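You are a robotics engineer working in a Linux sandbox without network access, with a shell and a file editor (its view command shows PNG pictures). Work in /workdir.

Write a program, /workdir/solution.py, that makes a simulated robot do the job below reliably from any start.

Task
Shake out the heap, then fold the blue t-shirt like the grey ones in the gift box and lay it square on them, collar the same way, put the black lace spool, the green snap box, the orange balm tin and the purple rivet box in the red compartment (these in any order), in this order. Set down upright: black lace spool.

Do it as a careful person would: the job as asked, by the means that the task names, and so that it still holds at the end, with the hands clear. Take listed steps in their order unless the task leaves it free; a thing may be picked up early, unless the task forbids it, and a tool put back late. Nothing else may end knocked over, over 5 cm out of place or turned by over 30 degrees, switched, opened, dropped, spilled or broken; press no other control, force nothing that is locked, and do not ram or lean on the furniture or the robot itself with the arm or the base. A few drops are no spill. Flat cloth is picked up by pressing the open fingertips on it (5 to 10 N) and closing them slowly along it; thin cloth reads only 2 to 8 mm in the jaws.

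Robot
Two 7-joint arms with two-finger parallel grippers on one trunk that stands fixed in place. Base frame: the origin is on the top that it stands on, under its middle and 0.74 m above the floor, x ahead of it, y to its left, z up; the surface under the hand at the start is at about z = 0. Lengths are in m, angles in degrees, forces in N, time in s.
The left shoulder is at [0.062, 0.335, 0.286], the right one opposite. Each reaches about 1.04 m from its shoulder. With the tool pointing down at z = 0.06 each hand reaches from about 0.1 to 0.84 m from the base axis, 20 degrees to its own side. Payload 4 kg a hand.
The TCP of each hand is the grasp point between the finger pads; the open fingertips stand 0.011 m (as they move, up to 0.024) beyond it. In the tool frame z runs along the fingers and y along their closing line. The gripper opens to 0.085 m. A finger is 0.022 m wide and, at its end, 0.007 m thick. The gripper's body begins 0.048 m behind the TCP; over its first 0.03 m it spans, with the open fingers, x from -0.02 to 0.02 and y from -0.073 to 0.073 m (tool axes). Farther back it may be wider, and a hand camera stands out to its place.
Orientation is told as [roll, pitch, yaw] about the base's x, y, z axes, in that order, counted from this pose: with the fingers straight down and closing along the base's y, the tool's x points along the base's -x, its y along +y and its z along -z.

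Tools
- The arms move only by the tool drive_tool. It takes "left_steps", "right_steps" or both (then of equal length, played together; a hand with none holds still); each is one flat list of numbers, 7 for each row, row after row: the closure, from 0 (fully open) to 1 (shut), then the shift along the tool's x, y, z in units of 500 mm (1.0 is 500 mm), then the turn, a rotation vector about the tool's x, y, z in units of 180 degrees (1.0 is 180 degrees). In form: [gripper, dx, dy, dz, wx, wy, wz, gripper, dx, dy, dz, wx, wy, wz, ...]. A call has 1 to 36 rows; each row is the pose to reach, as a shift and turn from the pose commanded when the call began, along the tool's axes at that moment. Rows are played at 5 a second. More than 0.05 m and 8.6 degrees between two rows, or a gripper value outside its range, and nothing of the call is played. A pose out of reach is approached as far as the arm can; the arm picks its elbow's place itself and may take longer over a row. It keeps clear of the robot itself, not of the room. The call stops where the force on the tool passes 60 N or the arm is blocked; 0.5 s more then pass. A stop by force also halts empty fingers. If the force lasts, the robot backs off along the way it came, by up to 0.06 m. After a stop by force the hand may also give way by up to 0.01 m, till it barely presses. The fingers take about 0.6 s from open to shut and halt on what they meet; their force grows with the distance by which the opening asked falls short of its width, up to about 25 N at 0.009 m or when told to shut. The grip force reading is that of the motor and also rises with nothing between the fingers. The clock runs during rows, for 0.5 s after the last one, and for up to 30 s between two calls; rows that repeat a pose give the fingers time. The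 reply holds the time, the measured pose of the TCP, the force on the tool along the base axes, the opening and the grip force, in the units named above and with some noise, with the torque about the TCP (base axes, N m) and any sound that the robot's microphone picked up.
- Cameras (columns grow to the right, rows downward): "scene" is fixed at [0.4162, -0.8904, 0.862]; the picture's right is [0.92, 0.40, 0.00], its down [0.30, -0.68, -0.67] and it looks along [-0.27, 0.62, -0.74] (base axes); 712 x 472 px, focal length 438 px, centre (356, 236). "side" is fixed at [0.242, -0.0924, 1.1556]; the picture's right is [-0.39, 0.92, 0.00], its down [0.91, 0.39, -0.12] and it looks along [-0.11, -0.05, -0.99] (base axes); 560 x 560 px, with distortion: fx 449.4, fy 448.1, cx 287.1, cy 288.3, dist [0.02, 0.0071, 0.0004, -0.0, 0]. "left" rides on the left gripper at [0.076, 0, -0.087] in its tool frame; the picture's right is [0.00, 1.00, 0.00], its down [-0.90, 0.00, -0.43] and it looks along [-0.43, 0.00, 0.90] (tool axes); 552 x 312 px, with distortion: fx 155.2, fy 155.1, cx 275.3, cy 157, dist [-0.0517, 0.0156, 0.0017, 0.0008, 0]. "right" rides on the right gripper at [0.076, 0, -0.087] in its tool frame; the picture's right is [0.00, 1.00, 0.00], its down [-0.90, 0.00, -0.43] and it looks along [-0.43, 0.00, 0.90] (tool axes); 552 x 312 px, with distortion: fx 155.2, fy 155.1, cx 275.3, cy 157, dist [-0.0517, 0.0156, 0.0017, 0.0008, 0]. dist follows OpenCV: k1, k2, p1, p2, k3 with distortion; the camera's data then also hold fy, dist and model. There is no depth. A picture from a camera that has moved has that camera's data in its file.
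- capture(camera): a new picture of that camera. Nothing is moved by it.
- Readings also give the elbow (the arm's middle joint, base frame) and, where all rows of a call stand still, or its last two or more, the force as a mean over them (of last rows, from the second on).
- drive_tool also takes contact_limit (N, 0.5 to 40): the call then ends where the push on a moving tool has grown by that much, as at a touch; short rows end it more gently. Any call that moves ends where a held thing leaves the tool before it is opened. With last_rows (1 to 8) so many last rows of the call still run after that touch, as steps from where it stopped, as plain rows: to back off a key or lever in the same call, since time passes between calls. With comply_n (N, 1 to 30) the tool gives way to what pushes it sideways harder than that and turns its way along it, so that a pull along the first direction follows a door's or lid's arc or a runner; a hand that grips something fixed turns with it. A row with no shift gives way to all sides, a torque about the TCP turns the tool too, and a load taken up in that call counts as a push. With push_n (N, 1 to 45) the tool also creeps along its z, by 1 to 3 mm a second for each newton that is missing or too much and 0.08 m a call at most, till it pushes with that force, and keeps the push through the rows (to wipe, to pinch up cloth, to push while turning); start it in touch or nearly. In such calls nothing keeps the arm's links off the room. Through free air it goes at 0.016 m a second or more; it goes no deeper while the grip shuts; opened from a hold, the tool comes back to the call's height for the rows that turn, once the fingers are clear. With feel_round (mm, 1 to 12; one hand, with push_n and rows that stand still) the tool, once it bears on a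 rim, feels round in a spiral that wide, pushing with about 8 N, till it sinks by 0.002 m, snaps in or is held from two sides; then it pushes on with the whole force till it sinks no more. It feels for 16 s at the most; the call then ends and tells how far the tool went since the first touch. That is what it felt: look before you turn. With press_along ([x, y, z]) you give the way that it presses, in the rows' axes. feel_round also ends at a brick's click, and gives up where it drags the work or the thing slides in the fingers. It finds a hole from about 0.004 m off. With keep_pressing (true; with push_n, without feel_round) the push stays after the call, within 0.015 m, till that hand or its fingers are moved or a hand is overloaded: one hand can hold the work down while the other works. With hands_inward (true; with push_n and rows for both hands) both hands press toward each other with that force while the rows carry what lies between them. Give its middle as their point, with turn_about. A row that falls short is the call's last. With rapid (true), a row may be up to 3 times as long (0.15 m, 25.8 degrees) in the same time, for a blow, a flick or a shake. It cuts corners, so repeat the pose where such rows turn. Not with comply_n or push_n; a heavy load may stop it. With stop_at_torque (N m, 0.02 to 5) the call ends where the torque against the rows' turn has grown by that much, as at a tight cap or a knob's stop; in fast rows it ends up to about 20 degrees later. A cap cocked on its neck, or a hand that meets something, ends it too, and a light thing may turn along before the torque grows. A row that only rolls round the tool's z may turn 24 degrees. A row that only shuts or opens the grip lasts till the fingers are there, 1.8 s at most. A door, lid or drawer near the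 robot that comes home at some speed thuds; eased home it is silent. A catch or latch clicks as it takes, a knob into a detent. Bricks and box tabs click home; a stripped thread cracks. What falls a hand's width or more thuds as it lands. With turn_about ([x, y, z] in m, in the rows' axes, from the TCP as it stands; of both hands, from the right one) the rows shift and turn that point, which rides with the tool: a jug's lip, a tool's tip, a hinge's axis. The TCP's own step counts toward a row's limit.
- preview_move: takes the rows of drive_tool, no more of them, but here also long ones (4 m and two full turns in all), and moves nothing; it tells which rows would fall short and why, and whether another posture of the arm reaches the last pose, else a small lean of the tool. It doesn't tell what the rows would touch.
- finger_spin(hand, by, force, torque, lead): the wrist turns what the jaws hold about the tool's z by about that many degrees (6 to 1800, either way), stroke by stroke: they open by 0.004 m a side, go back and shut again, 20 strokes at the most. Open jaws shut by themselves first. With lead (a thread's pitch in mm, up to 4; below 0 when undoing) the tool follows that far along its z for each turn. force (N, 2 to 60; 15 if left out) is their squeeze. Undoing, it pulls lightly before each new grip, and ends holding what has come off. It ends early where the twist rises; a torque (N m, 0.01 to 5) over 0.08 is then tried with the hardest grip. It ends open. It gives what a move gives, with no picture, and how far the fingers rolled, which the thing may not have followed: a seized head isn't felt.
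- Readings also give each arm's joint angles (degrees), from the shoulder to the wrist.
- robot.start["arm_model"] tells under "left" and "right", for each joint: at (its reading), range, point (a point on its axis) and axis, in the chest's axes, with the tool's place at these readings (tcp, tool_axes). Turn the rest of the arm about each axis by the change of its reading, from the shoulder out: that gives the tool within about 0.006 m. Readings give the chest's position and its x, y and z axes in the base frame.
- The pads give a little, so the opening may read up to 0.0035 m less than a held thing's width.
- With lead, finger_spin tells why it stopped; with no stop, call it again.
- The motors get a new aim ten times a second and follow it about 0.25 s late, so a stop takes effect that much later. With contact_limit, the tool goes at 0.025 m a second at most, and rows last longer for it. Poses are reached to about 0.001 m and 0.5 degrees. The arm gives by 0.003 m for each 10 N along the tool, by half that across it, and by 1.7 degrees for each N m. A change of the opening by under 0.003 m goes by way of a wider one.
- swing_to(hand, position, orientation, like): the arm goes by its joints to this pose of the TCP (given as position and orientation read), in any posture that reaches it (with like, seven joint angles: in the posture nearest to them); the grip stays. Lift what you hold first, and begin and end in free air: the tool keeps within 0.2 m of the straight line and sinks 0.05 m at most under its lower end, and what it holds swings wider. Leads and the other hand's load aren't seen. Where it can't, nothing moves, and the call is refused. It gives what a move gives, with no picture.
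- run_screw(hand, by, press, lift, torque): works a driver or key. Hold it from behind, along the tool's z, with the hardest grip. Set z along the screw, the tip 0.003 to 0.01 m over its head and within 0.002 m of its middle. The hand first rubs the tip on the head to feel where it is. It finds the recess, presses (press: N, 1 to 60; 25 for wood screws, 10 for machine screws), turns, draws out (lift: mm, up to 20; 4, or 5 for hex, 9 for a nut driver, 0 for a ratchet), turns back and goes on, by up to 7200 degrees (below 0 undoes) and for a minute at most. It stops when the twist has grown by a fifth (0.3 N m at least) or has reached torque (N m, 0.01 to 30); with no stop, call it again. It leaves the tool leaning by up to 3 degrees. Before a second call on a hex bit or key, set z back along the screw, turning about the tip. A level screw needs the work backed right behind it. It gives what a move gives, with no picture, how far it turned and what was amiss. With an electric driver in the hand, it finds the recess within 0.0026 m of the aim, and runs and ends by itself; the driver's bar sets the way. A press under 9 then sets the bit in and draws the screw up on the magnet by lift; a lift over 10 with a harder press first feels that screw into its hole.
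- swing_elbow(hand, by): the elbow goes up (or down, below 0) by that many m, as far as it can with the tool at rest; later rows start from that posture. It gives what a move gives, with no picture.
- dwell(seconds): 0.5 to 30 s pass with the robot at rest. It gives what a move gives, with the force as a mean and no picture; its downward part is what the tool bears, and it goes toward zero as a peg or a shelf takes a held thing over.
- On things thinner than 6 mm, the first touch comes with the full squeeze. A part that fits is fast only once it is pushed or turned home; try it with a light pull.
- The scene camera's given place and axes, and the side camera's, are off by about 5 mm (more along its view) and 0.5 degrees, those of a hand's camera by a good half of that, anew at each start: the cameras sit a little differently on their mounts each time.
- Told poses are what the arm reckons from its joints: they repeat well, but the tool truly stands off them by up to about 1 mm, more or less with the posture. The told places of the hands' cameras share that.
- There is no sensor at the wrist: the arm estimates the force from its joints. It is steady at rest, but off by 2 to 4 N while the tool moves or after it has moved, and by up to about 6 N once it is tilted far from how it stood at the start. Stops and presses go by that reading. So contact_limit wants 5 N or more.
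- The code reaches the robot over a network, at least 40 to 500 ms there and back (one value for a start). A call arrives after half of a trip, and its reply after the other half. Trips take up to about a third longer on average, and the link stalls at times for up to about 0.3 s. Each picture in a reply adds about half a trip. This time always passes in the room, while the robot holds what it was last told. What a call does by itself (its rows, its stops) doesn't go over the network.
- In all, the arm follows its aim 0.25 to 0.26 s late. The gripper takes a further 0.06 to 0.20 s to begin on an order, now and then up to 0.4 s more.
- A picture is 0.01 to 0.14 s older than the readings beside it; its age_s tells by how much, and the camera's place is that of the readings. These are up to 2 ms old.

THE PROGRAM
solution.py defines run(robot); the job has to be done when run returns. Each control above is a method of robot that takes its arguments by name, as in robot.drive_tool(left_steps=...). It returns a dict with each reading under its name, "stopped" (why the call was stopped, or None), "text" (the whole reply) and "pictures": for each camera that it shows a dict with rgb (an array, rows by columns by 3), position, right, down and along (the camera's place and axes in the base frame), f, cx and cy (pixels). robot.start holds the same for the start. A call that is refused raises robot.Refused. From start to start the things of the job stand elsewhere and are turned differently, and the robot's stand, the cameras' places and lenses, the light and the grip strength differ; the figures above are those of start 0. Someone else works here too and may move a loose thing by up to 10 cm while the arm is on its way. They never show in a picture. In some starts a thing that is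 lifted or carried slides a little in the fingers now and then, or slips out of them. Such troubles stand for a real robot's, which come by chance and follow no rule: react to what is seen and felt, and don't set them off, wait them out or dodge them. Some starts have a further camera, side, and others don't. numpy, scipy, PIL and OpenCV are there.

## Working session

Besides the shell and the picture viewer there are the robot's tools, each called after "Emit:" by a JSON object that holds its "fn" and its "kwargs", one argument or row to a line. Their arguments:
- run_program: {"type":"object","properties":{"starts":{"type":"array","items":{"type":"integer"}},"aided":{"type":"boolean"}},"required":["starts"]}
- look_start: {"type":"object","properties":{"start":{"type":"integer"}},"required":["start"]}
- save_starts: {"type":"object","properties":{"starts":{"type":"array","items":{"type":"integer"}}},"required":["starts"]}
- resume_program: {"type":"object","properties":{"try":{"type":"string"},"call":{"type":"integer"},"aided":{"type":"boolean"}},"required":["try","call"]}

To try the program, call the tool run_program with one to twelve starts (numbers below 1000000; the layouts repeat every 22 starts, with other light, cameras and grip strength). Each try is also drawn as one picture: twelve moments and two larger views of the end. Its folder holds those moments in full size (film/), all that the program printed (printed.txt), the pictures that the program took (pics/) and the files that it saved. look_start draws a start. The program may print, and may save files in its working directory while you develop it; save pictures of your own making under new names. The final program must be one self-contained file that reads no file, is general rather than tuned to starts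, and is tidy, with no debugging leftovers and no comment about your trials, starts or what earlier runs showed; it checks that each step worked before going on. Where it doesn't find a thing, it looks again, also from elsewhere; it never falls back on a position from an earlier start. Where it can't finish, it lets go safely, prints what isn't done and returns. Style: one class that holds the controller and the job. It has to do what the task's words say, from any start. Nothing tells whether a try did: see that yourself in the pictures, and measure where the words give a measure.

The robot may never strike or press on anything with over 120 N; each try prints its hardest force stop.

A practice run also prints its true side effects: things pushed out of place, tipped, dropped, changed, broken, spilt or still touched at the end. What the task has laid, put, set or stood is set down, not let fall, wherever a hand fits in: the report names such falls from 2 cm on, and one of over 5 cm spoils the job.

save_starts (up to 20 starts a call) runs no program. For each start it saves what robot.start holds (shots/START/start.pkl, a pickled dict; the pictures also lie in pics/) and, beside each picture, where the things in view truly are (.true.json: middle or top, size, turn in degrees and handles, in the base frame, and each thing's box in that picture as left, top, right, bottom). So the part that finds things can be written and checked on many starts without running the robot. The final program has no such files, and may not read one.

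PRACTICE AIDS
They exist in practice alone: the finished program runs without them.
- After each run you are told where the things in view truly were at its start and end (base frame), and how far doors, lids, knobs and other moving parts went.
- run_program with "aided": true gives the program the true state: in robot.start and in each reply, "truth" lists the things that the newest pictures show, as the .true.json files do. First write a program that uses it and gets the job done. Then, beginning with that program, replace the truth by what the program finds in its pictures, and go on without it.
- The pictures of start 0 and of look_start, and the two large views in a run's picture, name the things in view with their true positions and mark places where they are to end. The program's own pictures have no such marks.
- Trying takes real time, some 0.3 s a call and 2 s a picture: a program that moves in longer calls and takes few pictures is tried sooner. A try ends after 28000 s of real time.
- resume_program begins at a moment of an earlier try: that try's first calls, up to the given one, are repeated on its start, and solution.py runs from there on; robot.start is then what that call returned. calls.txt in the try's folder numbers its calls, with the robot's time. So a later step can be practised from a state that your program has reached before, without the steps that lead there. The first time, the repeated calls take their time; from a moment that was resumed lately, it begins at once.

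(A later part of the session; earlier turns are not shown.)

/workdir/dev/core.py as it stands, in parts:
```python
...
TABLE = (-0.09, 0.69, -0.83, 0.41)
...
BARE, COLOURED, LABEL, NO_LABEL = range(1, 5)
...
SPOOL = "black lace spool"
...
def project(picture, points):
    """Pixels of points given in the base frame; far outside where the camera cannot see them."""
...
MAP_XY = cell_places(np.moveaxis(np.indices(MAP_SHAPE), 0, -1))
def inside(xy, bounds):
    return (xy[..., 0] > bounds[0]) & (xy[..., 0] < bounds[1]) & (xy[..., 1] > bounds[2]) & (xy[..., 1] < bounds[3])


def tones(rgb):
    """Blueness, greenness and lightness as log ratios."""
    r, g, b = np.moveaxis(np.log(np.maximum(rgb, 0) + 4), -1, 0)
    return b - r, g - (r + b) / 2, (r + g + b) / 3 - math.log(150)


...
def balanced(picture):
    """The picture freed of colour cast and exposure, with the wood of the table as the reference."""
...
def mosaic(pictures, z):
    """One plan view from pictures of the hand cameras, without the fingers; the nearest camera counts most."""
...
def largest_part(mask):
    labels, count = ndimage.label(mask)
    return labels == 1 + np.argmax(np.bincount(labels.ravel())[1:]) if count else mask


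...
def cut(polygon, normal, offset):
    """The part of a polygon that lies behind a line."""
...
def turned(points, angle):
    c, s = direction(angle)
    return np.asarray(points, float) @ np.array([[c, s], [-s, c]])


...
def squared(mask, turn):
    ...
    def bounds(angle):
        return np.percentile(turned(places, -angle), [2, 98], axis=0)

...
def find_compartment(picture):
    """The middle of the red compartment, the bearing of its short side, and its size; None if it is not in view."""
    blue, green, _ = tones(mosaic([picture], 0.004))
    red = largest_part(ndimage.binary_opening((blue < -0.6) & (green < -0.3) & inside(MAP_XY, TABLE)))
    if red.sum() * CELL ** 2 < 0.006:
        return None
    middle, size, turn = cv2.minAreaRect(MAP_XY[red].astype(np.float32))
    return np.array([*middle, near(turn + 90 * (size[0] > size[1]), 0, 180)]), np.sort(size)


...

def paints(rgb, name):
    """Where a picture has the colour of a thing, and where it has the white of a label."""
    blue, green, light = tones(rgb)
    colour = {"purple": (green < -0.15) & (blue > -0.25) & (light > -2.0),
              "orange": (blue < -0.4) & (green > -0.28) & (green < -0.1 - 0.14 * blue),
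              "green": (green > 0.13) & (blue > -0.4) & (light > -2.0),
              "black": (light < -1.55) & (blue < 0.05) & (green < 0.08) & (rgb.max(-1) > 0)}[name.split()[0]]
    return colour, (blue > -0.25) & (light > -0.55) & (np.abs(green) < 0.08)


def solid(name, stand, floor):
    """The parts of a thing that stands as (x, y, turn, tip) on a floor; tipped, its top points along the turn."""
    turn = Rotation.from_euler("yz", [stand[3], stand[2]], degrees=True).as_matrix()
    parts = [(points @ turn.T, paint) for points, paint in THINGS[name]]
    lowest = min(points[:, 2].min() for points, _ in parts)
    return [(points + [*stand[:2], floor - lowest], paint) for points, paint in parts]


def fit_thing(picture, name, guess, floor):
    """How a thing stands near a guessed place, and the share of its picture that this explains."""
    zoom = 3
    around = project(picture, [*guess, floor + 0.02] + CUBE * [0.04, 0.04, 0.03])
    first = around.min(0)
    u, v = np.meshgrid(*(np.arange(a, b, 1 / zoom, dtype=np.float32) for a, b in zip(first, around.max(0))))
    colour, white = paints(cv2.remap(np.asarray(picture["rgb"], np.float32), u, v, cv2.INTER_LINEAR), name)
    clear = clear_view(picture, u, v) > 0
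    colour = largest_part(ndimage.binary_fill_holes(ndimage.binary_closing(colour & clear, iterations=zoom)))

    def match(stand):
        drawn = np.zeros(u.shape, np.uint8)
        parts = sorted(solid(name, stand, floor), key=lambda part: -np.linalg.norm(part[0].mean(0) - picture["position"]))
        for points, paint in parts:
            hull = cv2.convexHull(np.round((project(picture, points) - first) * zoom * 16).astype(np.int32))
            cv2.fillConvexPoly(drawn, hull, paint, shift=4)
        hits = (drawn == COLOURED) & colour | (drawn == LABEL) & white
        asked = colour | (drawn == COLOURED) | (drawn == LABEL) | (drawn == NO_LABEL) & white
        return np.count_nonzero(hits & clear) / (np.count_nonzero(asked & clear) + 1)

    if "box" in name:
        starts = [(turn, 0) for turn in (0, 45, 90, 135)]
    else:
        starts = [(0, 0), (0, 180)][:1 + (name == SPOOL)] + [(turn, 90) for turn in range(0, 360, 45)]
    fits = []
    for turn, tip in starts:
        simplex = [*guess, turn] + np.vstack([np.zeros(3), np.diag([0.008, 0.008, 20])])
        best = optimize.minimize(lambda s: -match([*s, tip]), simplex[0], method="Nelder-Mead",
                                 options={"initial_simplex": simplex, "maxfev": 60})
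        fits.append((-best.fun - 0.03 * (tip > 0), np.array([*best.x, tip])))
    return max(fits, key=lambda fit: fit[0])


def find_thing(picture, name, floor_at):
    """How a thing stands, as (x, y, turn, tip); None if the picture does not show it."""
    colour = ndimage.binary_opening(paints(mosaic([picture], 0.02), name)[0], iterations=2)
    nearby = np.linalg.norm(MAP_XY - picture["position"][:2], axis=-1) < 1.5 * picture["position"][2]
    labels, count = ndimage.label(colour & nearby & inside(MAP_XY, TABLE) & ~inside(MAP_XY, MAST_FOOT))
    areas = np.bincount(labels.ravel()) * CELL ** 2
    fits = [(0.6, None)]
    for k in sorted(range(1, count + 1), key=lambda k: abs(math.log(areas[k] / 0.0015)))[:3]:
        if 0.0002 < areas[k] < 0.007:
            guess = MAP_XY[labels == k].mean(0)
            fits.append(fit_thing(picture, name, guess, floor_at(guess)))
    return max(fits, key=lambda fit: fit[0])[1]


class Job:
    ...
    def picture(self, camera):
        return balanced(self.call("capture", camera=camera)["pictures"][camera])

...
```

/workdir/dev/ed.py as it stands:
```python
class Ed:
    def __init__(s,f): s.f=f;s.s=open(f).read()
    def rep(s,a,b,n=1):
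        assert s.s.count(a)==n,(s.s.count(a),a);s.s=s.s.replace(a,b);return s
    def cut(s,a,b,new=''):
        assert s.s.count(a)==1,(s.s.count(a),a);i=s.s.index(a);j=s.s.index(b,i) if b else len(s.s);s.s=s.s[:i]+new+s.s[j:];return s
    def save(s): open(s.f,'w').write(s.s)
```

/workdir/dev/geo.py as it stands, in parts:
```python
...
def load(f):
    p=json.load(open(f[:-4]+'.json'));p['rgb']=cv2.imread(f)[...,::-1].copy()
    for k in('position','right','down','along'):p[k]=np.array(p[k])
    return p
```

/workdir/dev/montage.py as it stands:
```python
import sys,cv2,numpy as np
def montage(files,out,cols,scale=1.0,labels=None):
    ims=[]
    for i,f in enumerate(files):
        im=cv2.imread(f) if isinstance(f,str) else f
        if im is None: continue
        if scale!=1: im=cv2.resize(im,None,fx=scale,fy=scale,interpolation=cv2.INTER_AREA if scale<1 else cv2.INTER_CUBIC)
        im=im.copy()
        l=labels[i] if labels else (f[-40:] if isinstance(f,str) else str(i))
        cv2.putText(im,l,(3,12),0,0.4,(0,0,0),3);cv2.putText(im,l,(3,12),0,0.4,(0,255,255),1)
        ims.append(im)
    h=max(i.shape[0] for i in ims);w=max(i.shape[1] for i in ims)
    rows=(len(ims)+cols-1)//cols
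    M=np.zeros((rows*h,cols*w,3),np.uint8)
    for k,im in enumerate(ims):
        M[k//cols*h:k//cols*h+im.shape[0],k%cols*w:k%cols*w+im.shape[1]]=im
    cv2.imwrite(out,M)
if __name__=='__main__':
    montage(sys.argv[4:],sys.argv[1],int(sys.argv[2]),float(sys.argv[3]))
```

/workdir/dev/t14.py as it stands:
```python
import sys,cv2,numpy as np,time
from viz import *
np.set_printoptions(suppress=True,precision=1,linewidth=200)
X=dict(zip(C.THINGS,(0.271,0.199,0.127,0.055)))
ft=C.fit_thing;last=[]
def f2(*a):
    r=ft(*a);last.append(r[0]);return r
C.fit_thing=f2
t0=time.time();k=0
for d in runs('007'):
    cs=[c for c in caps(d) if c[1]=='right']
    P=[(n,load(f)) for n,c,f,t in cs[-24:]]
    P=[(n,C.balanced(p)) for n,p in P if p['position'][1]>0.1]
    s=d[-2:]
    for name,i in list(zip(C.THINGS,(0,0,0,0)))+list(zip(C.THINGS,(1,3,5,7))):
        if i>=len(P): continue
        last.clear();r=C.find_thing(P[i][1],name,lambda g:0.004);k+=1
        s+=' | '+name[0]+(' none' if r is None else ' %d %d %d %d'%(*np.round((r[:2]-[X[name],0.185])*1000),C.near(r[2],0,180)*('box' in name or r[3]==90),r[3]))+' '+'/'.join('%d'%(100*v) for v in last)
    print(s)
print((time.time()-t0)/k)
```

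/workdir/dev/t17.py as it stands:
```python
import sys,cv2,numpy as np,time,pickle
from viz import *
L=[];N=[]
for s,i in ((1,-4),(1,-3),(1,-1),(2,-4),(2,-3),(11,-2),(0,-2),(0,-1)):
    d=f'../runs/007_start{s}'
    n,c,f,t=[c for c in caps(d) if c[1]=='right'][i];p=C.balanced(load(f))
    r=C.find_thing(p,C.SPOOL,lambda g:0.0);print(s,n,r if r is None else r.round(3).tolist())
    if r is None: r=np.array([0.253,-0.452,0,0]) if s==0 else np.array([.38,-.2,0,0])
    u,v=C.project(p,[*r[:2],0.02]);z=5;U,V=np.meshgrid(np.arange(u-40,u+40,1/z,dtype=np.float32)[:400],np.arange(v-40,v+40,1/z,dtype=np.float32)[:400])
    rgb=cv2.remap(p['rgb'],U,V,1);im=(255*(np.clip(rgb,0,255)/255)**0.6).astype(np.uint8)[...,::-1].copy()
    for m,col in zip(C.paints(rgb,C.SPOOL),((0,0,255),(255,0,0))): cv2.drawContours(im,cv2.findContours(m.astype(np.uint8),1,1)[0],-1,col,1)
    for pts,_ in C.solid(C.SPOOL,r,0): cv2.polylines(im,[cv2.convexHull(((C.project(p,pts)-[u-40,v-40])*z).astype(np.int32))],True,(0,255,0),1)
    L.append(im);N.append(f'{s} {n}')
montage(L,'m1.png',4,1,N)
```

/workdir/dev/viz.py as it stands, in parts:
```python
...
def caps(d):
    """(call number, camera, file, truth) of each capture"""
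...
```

View /workdir/dev/m1.png

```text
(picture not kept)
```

```bash
cd /workdir/dev; cat > t18.py <<'E'
from viz import *
for s,i,c,pts in ((1,-4,(0.407,-0.221),[(130,340),(312,325),(200,170),(350,215),(28,280),(290,385)]),(2,-4,(0.413,-0.176),[(100,365),(292,335),(200,160),(320,240)]),(1,-3,(0.375,-0.2),[(190,210),(262,215),(200,122)]),(2,-3,(0.383,-0.145),[(200,215),(278,220),(290,170)])):
    n,_,f,t=[c for c in caps(f'../runs/007_start{s}') if c[1]=='right'][i];p=C.balanced(load(f))
    u,v=C.project(p,[*c,0.02]);b=cv2.blur(p['rgb'],(3,3))
    print(s,n,' | '.join('%.2f %.2f %.2f'%C.tones(b[int(v-40+y/5+.5),int(u-40+x/5+.5)]) for x,y in pts))
E
python3 t18.py
```

```text
1 173 -0.16 -0.05 -1.17 | -0.41 0.03 -0.15 | -0.45 0.05 -0.18 | -0.83 0.11 -0.25 | -0.58 0.06 -0.16 | -0.64 0.08 -0.04
2 70 -0.21 -0.02 -0.99 | -0.36 0.03 0.18 | -0.61 0.06 -0.22 | -0.72 0.09 -1.03
1 176 -0.21 -0.06 -1.35 | -0.44 0.04 -0.07 | -0.46 0.03 -0.52
2 73 -0.18 -0.04 -1.34 | -0.43 0.05 0.02 | -0.57 0.08 -0.37
```

```bash
cd /workdir/dev; python3 - <<'E'
from ed import Ed
e=Ed('core.py')
e.cut('def paints(rgb, name):','def solid(','''def coloured(rgb, name):
    """Where a picture has the colour that a name begins with."""
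    blue, green, light = tones(rgb)
    dark = (light < -1.55) & (blue < 0.05) & (green < 0.08) | (light < -0.85) & (blue < -0.07) & (green < 0.02)
    return {"purple": (green < -0.15) & (blue > -0.25) & (light > -2.0),
            "orange": (blue < -0.4) & (green > -0.28) & (green < -0.1 - 0.14 * blue),
            "green": (green > 0.13) & (blue > -0.4) & (light > -2.0),
            "red": (blue < -0.6) & (green < -0.3),
            "white": (blue > -0.25) & (light > -0.55) & (np.abs(green) < 0.08),
            "pale": (blue > -0.58) & (light > -0.8),
            "black": dark & (green > -0.3) & (rgb.max(-1) > 0)}[name.split()[0]]


''')
e.rep('''    blue, green, _ = tones(mosaic([picture], 0.004))
    red = largest_part(ndimage.binary_opening((blue < -0.6) & (green < -0.3) & inside(MAP_XY, TABLE)))''',
'''    red = largest_part(ndimage.binary_opening(coloured(mosaic([picture], 0.004), "red") & inside(MAP_XY, TABLE)))''')
e.rep('''    colour, white = paints(cv2.remap(np.asarray(picture["rgb"], np.float32), u, v, cv2.INTER_LINEAR), name)
''','''    patch = cv2.remap(np.asarray(picture["rgb"], np.float32), u, v, cv2.INTER_LINEAR)
    colour, white, pale = (coloured(patch, kind) for kind in (name, "white", "pale"))
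''')
e.cut('        hits = (drawn == COLOURED)','    if "box" in name','''        paper = pale if stand[3] == 90 else white
        hits = (drawn == COLOURED) & colour | (drawn == LABEL) & white
        misses = (drawn == COLOURED) ^ colour | (drawn == LABEL) & ~paper | (drawn == NO_LABEL) & paper
        return np.count_nonzero(hits & clear) / (np.count_nonzero((hits | misses) & clear) + 1)

''')
e.rep('fits.append((-best.fun - 0.03 * (tip > 0), ','fits.append((-best.fun - {0: 0.0, 90: 0.04, 180: 0.1}[tip], ')
e.rep('''    colour = ndimage.binary_opening(paints(mosaic([picture], 0.02), name)[0], iterations=2)
''','''    view = mosaic([picture], 0.02)
    colour = ndimage.binary_opening(coloured(view, name) | coloured(view, "white") & (name == SPOOL), iterations=4)
''')
e.save()
E
python3 t17.py; python3 t14.py | cut -c1-200; python3 t15.py | grep 'in box' | tr -d ',' | sed 's/.*) (/(/'; python3 t17.py >/dev/null
```

```text
1 173 [0.38, -0.207, 256.577, 90.0]
t0 | p -1 1 0 0 88 | o -2 1 0 0 88 | g -3 1 2 0 91 | b 1 -643 65 90 28/83/95 | p 0 1 0 0 96 | o -1 0 0 0 97 | g -1 0 0 0 97 | b -2 0 0 0 88/91/92
t1 | p 2 -2 0 0 88 | o 1 -1 0 0 88 | g -1 0 2 0 92 | b -64 -622 44 90 30/95/83 | p 1 1 0 0 96 | o 0 0 0 0 97 | g none  | b 55 80 0 0 87/99/87
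t2 | p 3 1 0 0 86 | o 2 0 0 0 86 | g -1 1 1 0 90 | b 10 -620 77 90 32/95 | p 2 -2 0 0 92 | o 1 -2 0 0 95 | g none  | b 50 80 0 0 91/98
t3 | p 2 6 0 0 85 | o 1 6 0 0 85 | g -2 5 3 0 91 | b -58 -661 63 90 67/89/81 | p -1 5 0 0 93 | o -1 4 0 0 95 | g none  | b 56 78 0 0 74/90/99
t4 | p 2 0 0 0 90 | o 2 1 0 0 88 | g -1 1 5 0 91/45 | b -43 -643 64 90 76/76/95 | p 1 0 0 0 97 | o 1 0 0 0 97 | g none  | b -112 199 -30 90 91/86/95
t5 | p 0 -2 0 0 87 | o 0 -1 0 0 85 | g -3 -1 3 0 91 | b 0 -597 87 90 95/66/95 | p 0 -1 0 0 96 | o -1 -1 0 0 97 | g none  | b -2 -2 0 0 92/87/72
t6 | p 4 3 0 0 84 | o 3 5 0 0 86 | g -1 4 3 0 91 | b -40 -641 84 90 24/82/95 | p 2 3 -1 0 94 | o 1 3 0 0 96 | g none  | b 57 83 0 0 91/86/99
t7 | p -91 -132 46 0 83 | o 28 -69 0 0 97 | g 29 -63 4 0 89 | b -38 -640 55 90 55/66/95 | p none  | o none  | g none 
11 | p 1 2 0 0 87 | o -1 2 0 0 87 | g -2 2 1 0 93 | b -52 -636 58 90 31/95/84 | p 0 2 0 0 95 | o -1 2 0 0 96 | g 13 6 0 0 96 | b -124 219 -30 90 90/95
12 | p 4 1 0 0 88 | o 2 1 0 0 88 | g 1 1 2 0 91 | b -60 -541 37 90 25/84/95 | p 5 1 0 0 95 | o 3 1 0 0 97 | g none  | b 4 1 0 0 92/88/47
14 | p 1 -3 0 0 87 | o 1 -2 0 0 89 | g -1 -2 5 0 92 | b -73 -599 69 90 28/94/82 | p 1 -2 0 0 96 | o 1 -3 0 0 97 | g none  | b 1 -3 0 0 91/87
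17 | p 5 2 0 0 82 | o 5 3 0 0 82 | g 0 2 1 0 91 | b 332 -165 -13 90 30/95/95 | p 2 0 -2 0 92 | o 1 0 0 0 94 | g 0 0 2 0 93 | b -111 253 -40 90 90/95
0.6114520173323782
(None [0.33])
([-60 -149] [0.66 0.57 0.59])
(None [0.33 0.31])
(None [0.35])
(None [0.42])
([-69 -443] [0.39 0.96 0.87])
([-254 232] [0.96 0.33 0.53])
([138 -27] [0.24 0.33 0.86])
([-343 169] [0.96])
([44 235] [0.32 0.91])Traceback (most recent call last):
  File "/workdir/dev/t17.py", line 11, in <module>
    for m,col in zip(C.paints(rgb,C.SPOOL),((0,0,255),(255,0,0))): cv2.drawContours(im,cv2.findContours(m.astype(np.uint8),1,1)[0],-1,col,1)
                     ^^^^^^^^
AttributeError: module 'core' has no attribute 'paints'
Traceback (most recent call last):
  File "/workdir/dev/t17.py", line 11, in <module>
    for m,col in zip(C.paints(rgb,C.SPOOL),((0,0,255),(255,0,0))): cv2.drawContours(im,cv2.findContours(m.astype(np.uint8),1,1)[0],-1,col,1)
                     ^^^^^^^^
AttributeError: module 'core' has no attribute 'paints'
```

View /workdir/dev/m1.png

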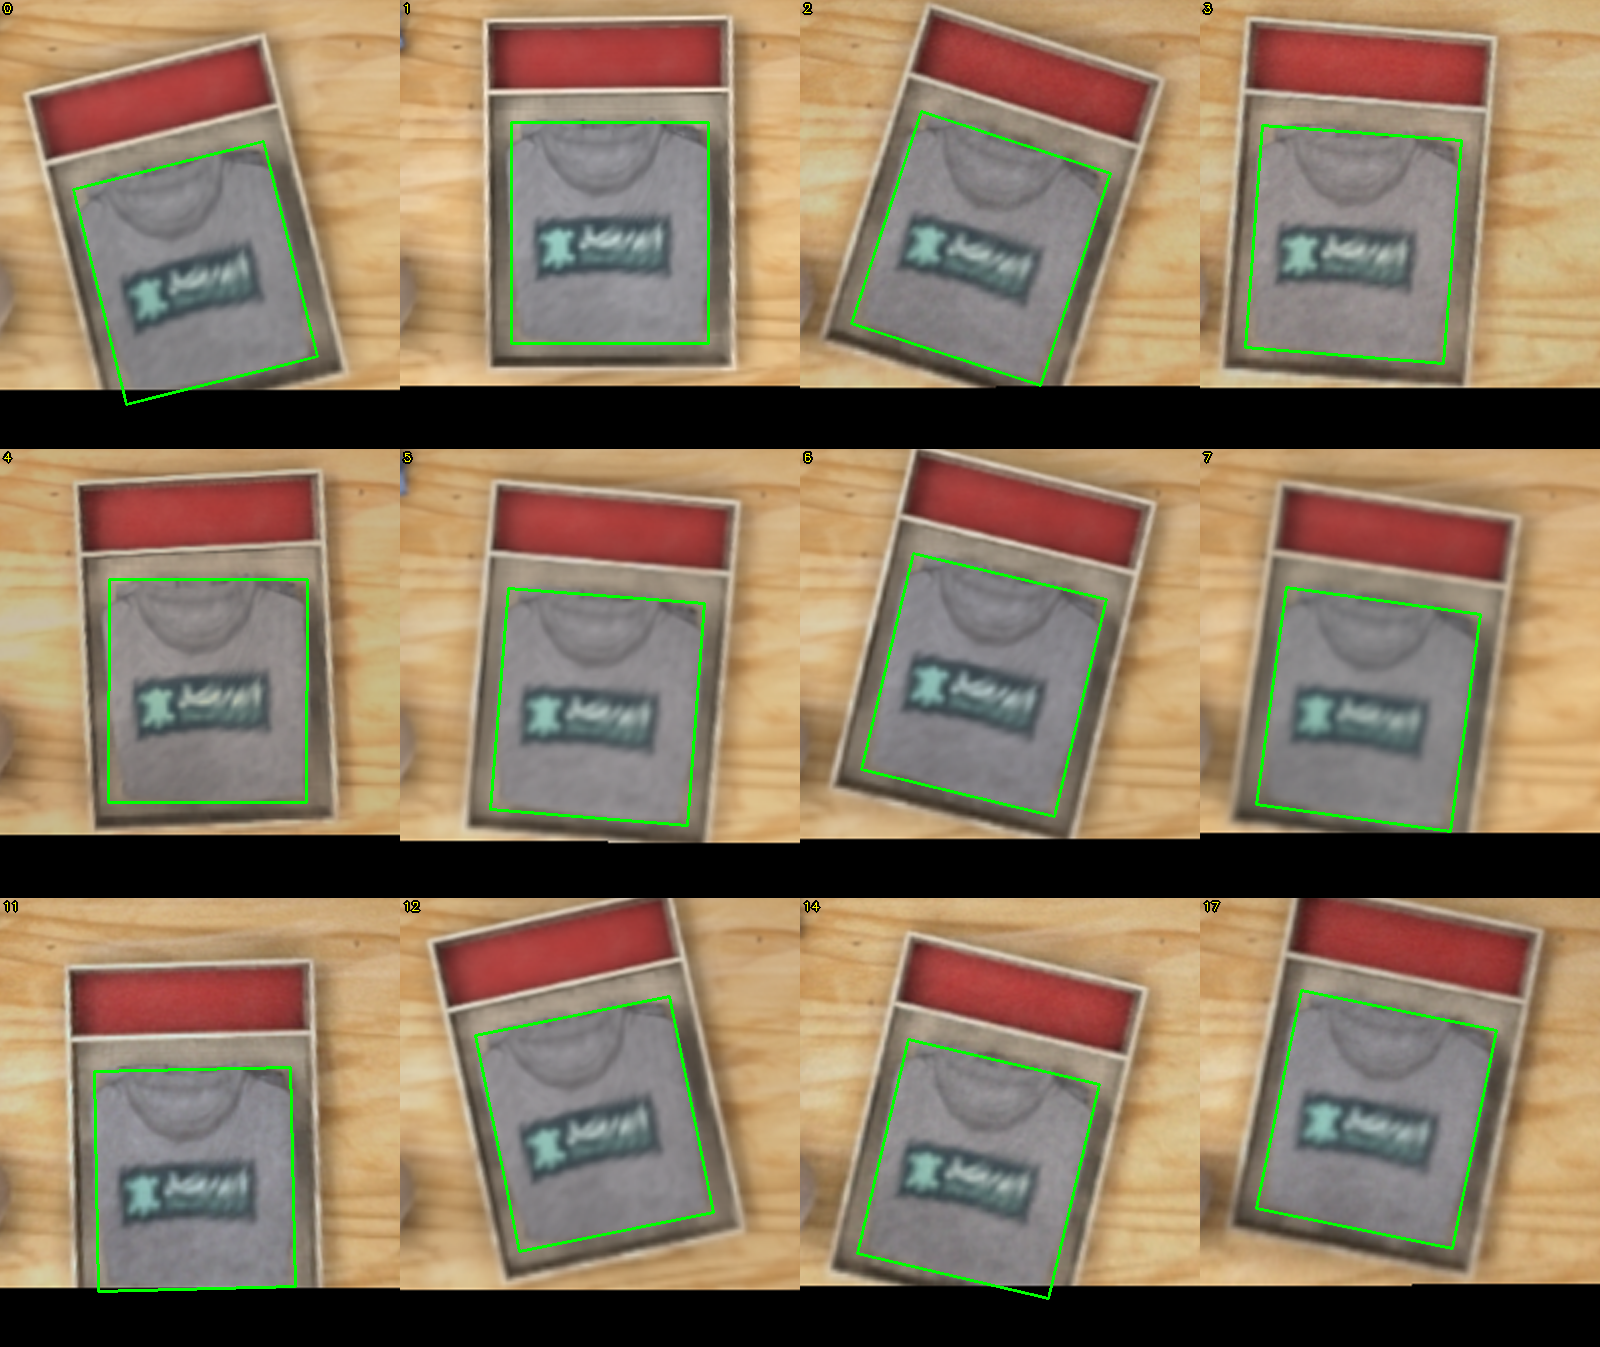

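```bash
cd /workdir/dev; python3 - <<'E'
from ed import Ed
e=Ed('core.py')
e.rep('''    view = mosaic([picture], 0.02)
    colour = ndimage.binary_opening(coloured(view, name) | coloured(view, "white") & (name == SPOOL), iterations=4)
''','''    view = mosaic([picture], 0.02)
    colour = ndimage.binary_opening(ndimage.binary_closing(coloured(view, name)), iterations=2)
    if name == SPOOL:
        colour |= ndimage.binary_opening(coloured(view, "dark"), iterations=6)
''')
e.rep('''    dark = (light < -1.55) & (blue < 0.05) & (green < 0.08) | (light < -0.85) & (blue < -0.07) & (green < 0.02)
''','''    black = (light < -1.55) & (blue < -0.05) & (green > -0.3) & (green < 0.08)
''')
e.rep('''            "black": dark & (green > -0.3) & (rgb.max(-1) > 0)}''','''            "dark": black | (light < -0.85) & (blue < -0.07) & (green > -0.15) & (green < 0.02),
            "black": black}''')
e.rep('''    colour, white, pale = (coloured(patch, kind) for kind in (name, "white", "pale"))
''','')
e.rep('''    colour = largest_part(ndimage.binary_fill_holes(ndimage.binary_closing(colour & clear, iterations=zoom)))

    def match(stand):''','''
    def match(stand, colour, paper):''')
e.rep('''        paper = pale if stand[3] == 90 else white
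        hits = (drawn == COLOURED) & colour | (drawn == LABEL) & white
''','''        hits = (drawn == COLOURED) & colour | (drawn == LABEL) & paper & (stand[3] == 0)
''')
e.rep('''        simplex = [*guess, turn] +''','''        body, label = ("dark", "pale") if name == SPOOL and tip == 90 else (name, "white")
        seen = ndimage.binary_fill_holes(ndimage.binary_closing(coloured(patch, body) & clear, iterations=zoom))
        masks = largest_part(seen), coloured(patch, label)
        simplex = [*guess, turn] +''')
e.rep('-match([*s, tip])','-match([*s, tip], *masks)')
e.rep('''        return np.percentile(turned(places, -angle), [2, 98], axis=0)''','''        ranked, rim = np.sort(turned(places, -angle), axis=0), len(places) // 25 + 1
        return np.array([ranked[:rim].mean(0), ranked[-rim:].mean(0)])''')
e.save()
e=Ed('t17.py');e.rep('C.paints(rgb,C.SPOOL)',"(C.coloured(rgb,'dark'),C.coloured(rgb,'white'))");e.save()
E
python3 t14.py | sed 's/| [po][^|]*//g' | cut -c1-200; python3 t15.py | tr -d ',' | sed 's/.*) (/(/;s/.*pile//' | paste - - ; python3 t17.py
```

```text
t0 | g -2 1 1 0 90 | b 0 1 0 0 78 | g -2 0 0 0 97 | b -1 0 0 0 94
t1 | g -1 -1 2 0 92 | b 2 -1 0 0 83 | g 0 0 0 0 97 | b 0 0 0 0 95
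t2 | g -1 1 1 0 90 | b 1 1 0 0 74 | g 1 -2 0 0 95 | b 2 -1 0 0 95
t3 | g -2 5 4 0 91 | b -1 5 0 0 72 | g -2 3 1 0 94 | b -1 2 0 0 95
t4 | g -1 1 5 0 91/45/46 | b 3 1 0 0 82 | g 1 0 0 0 97 | b 1 0 0 0 95
t5 | g -3 -1 3 0 91 | b 1 -2 0 0 68 | g -1 -1 0 0 97 | b -1 -1 0 0 94
t6 | g -1 4 3 0 91 | b 2 4 0 0 70 | g 1 3 0 0 96 | b 2 3 0 0 96
t7 | g 30 -62 2 0 88 | b 18 -42 2 90 66 | g none 
11 | g -2 2 1 0 93 | b -1 3 0 0 79 | g 13 6 1 0 96 | b -1 2 0 0 93
12 | g 1 1 3 0 91 | b 3 1 0 0 69 | g 4 1 0 0 97 | b 4 1 0 0 94
14 | g -1 -2 5 0 92 | b 3 -3 0 0 71 | g 3 -3 0 0 96 | b 1 -3 0 0 92
17 | g 0 2 1 0 91 | b 3 2 0 0 65 | g 0 0 1 0 93 | b 2 0 0 0 95
0.20854015852275648
 [-0.182 -0.   ] 0.0 [0.223 0.197]	(None [])
 [-0.185 -0.001] 0.0 [0.222 0.199]	   spool 169 [0.16 0.19 0.16] [0.053 0.185 13.793 0.0] [0.95]
   spool 173 [ 0.5  -0.35  0.14] [0.38 -0.206 256.745 90.0] [0.83]	   spool 176 [ 0.5  -0.34  0.34] [0.379 -0.207 258.565 90.0] [0.77 0.62]
 [-0.186 -0.   ] -0.5 [0.224 0.199]	   spool 66 [0.16 0.18 0.17] [0.055 0.184 29.876 0.0] [0.95]
   spool 70 [ 0.5  -0.29  0.12] [0.383 -0.152 245.278 90.0] [0.83]	   spool 73 [ 0.5  -0.29  0.32] [0.383 -0.153 251.096 90.0] [0.78]
 [-0.186 -0.   ] 0.0 [0.224 0.2  ]	(None [])
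 [-0.184  0.001] 0.0 [0.223 0.199]	(None [])
 [-0.184  0.   ] 0.0 [0.223 0.198]	(None [])
 [-0.187 -0.   ] -0.5 [0.223 0.2  ]	(None [])
 [-0.181  0.   ] -0.5 [0.22  0.196]	([0 -7] [0.7])
 [-0.182 -0.   ] 0.0 [0.221 0.197]	(None [])
 [-0.185 -0.001] 0.0 [0.222 0.198]	(None [0.24])
 [-0.181 -0.   ] 0.5 [0.221 0.198]	(None [])
 [-0.188 -0.001] 0.0 [0.224 0.2  ]	(None [])
1 173 [0.38, -0.206, 256.745, 90.0]
1 176 [0.379, -0.207, 258.565, 90.0]
1 180 [0.377, -0.207, 247.669, 90.0]
2 70 [0.383, -0.152, 245.278, 90.0]
2 73 [0.383, -0.153, 251.096, 90.0]
11 188 None
0 194 None
0 196 [-0.031, 0.058, 21.613, 90.0]
```

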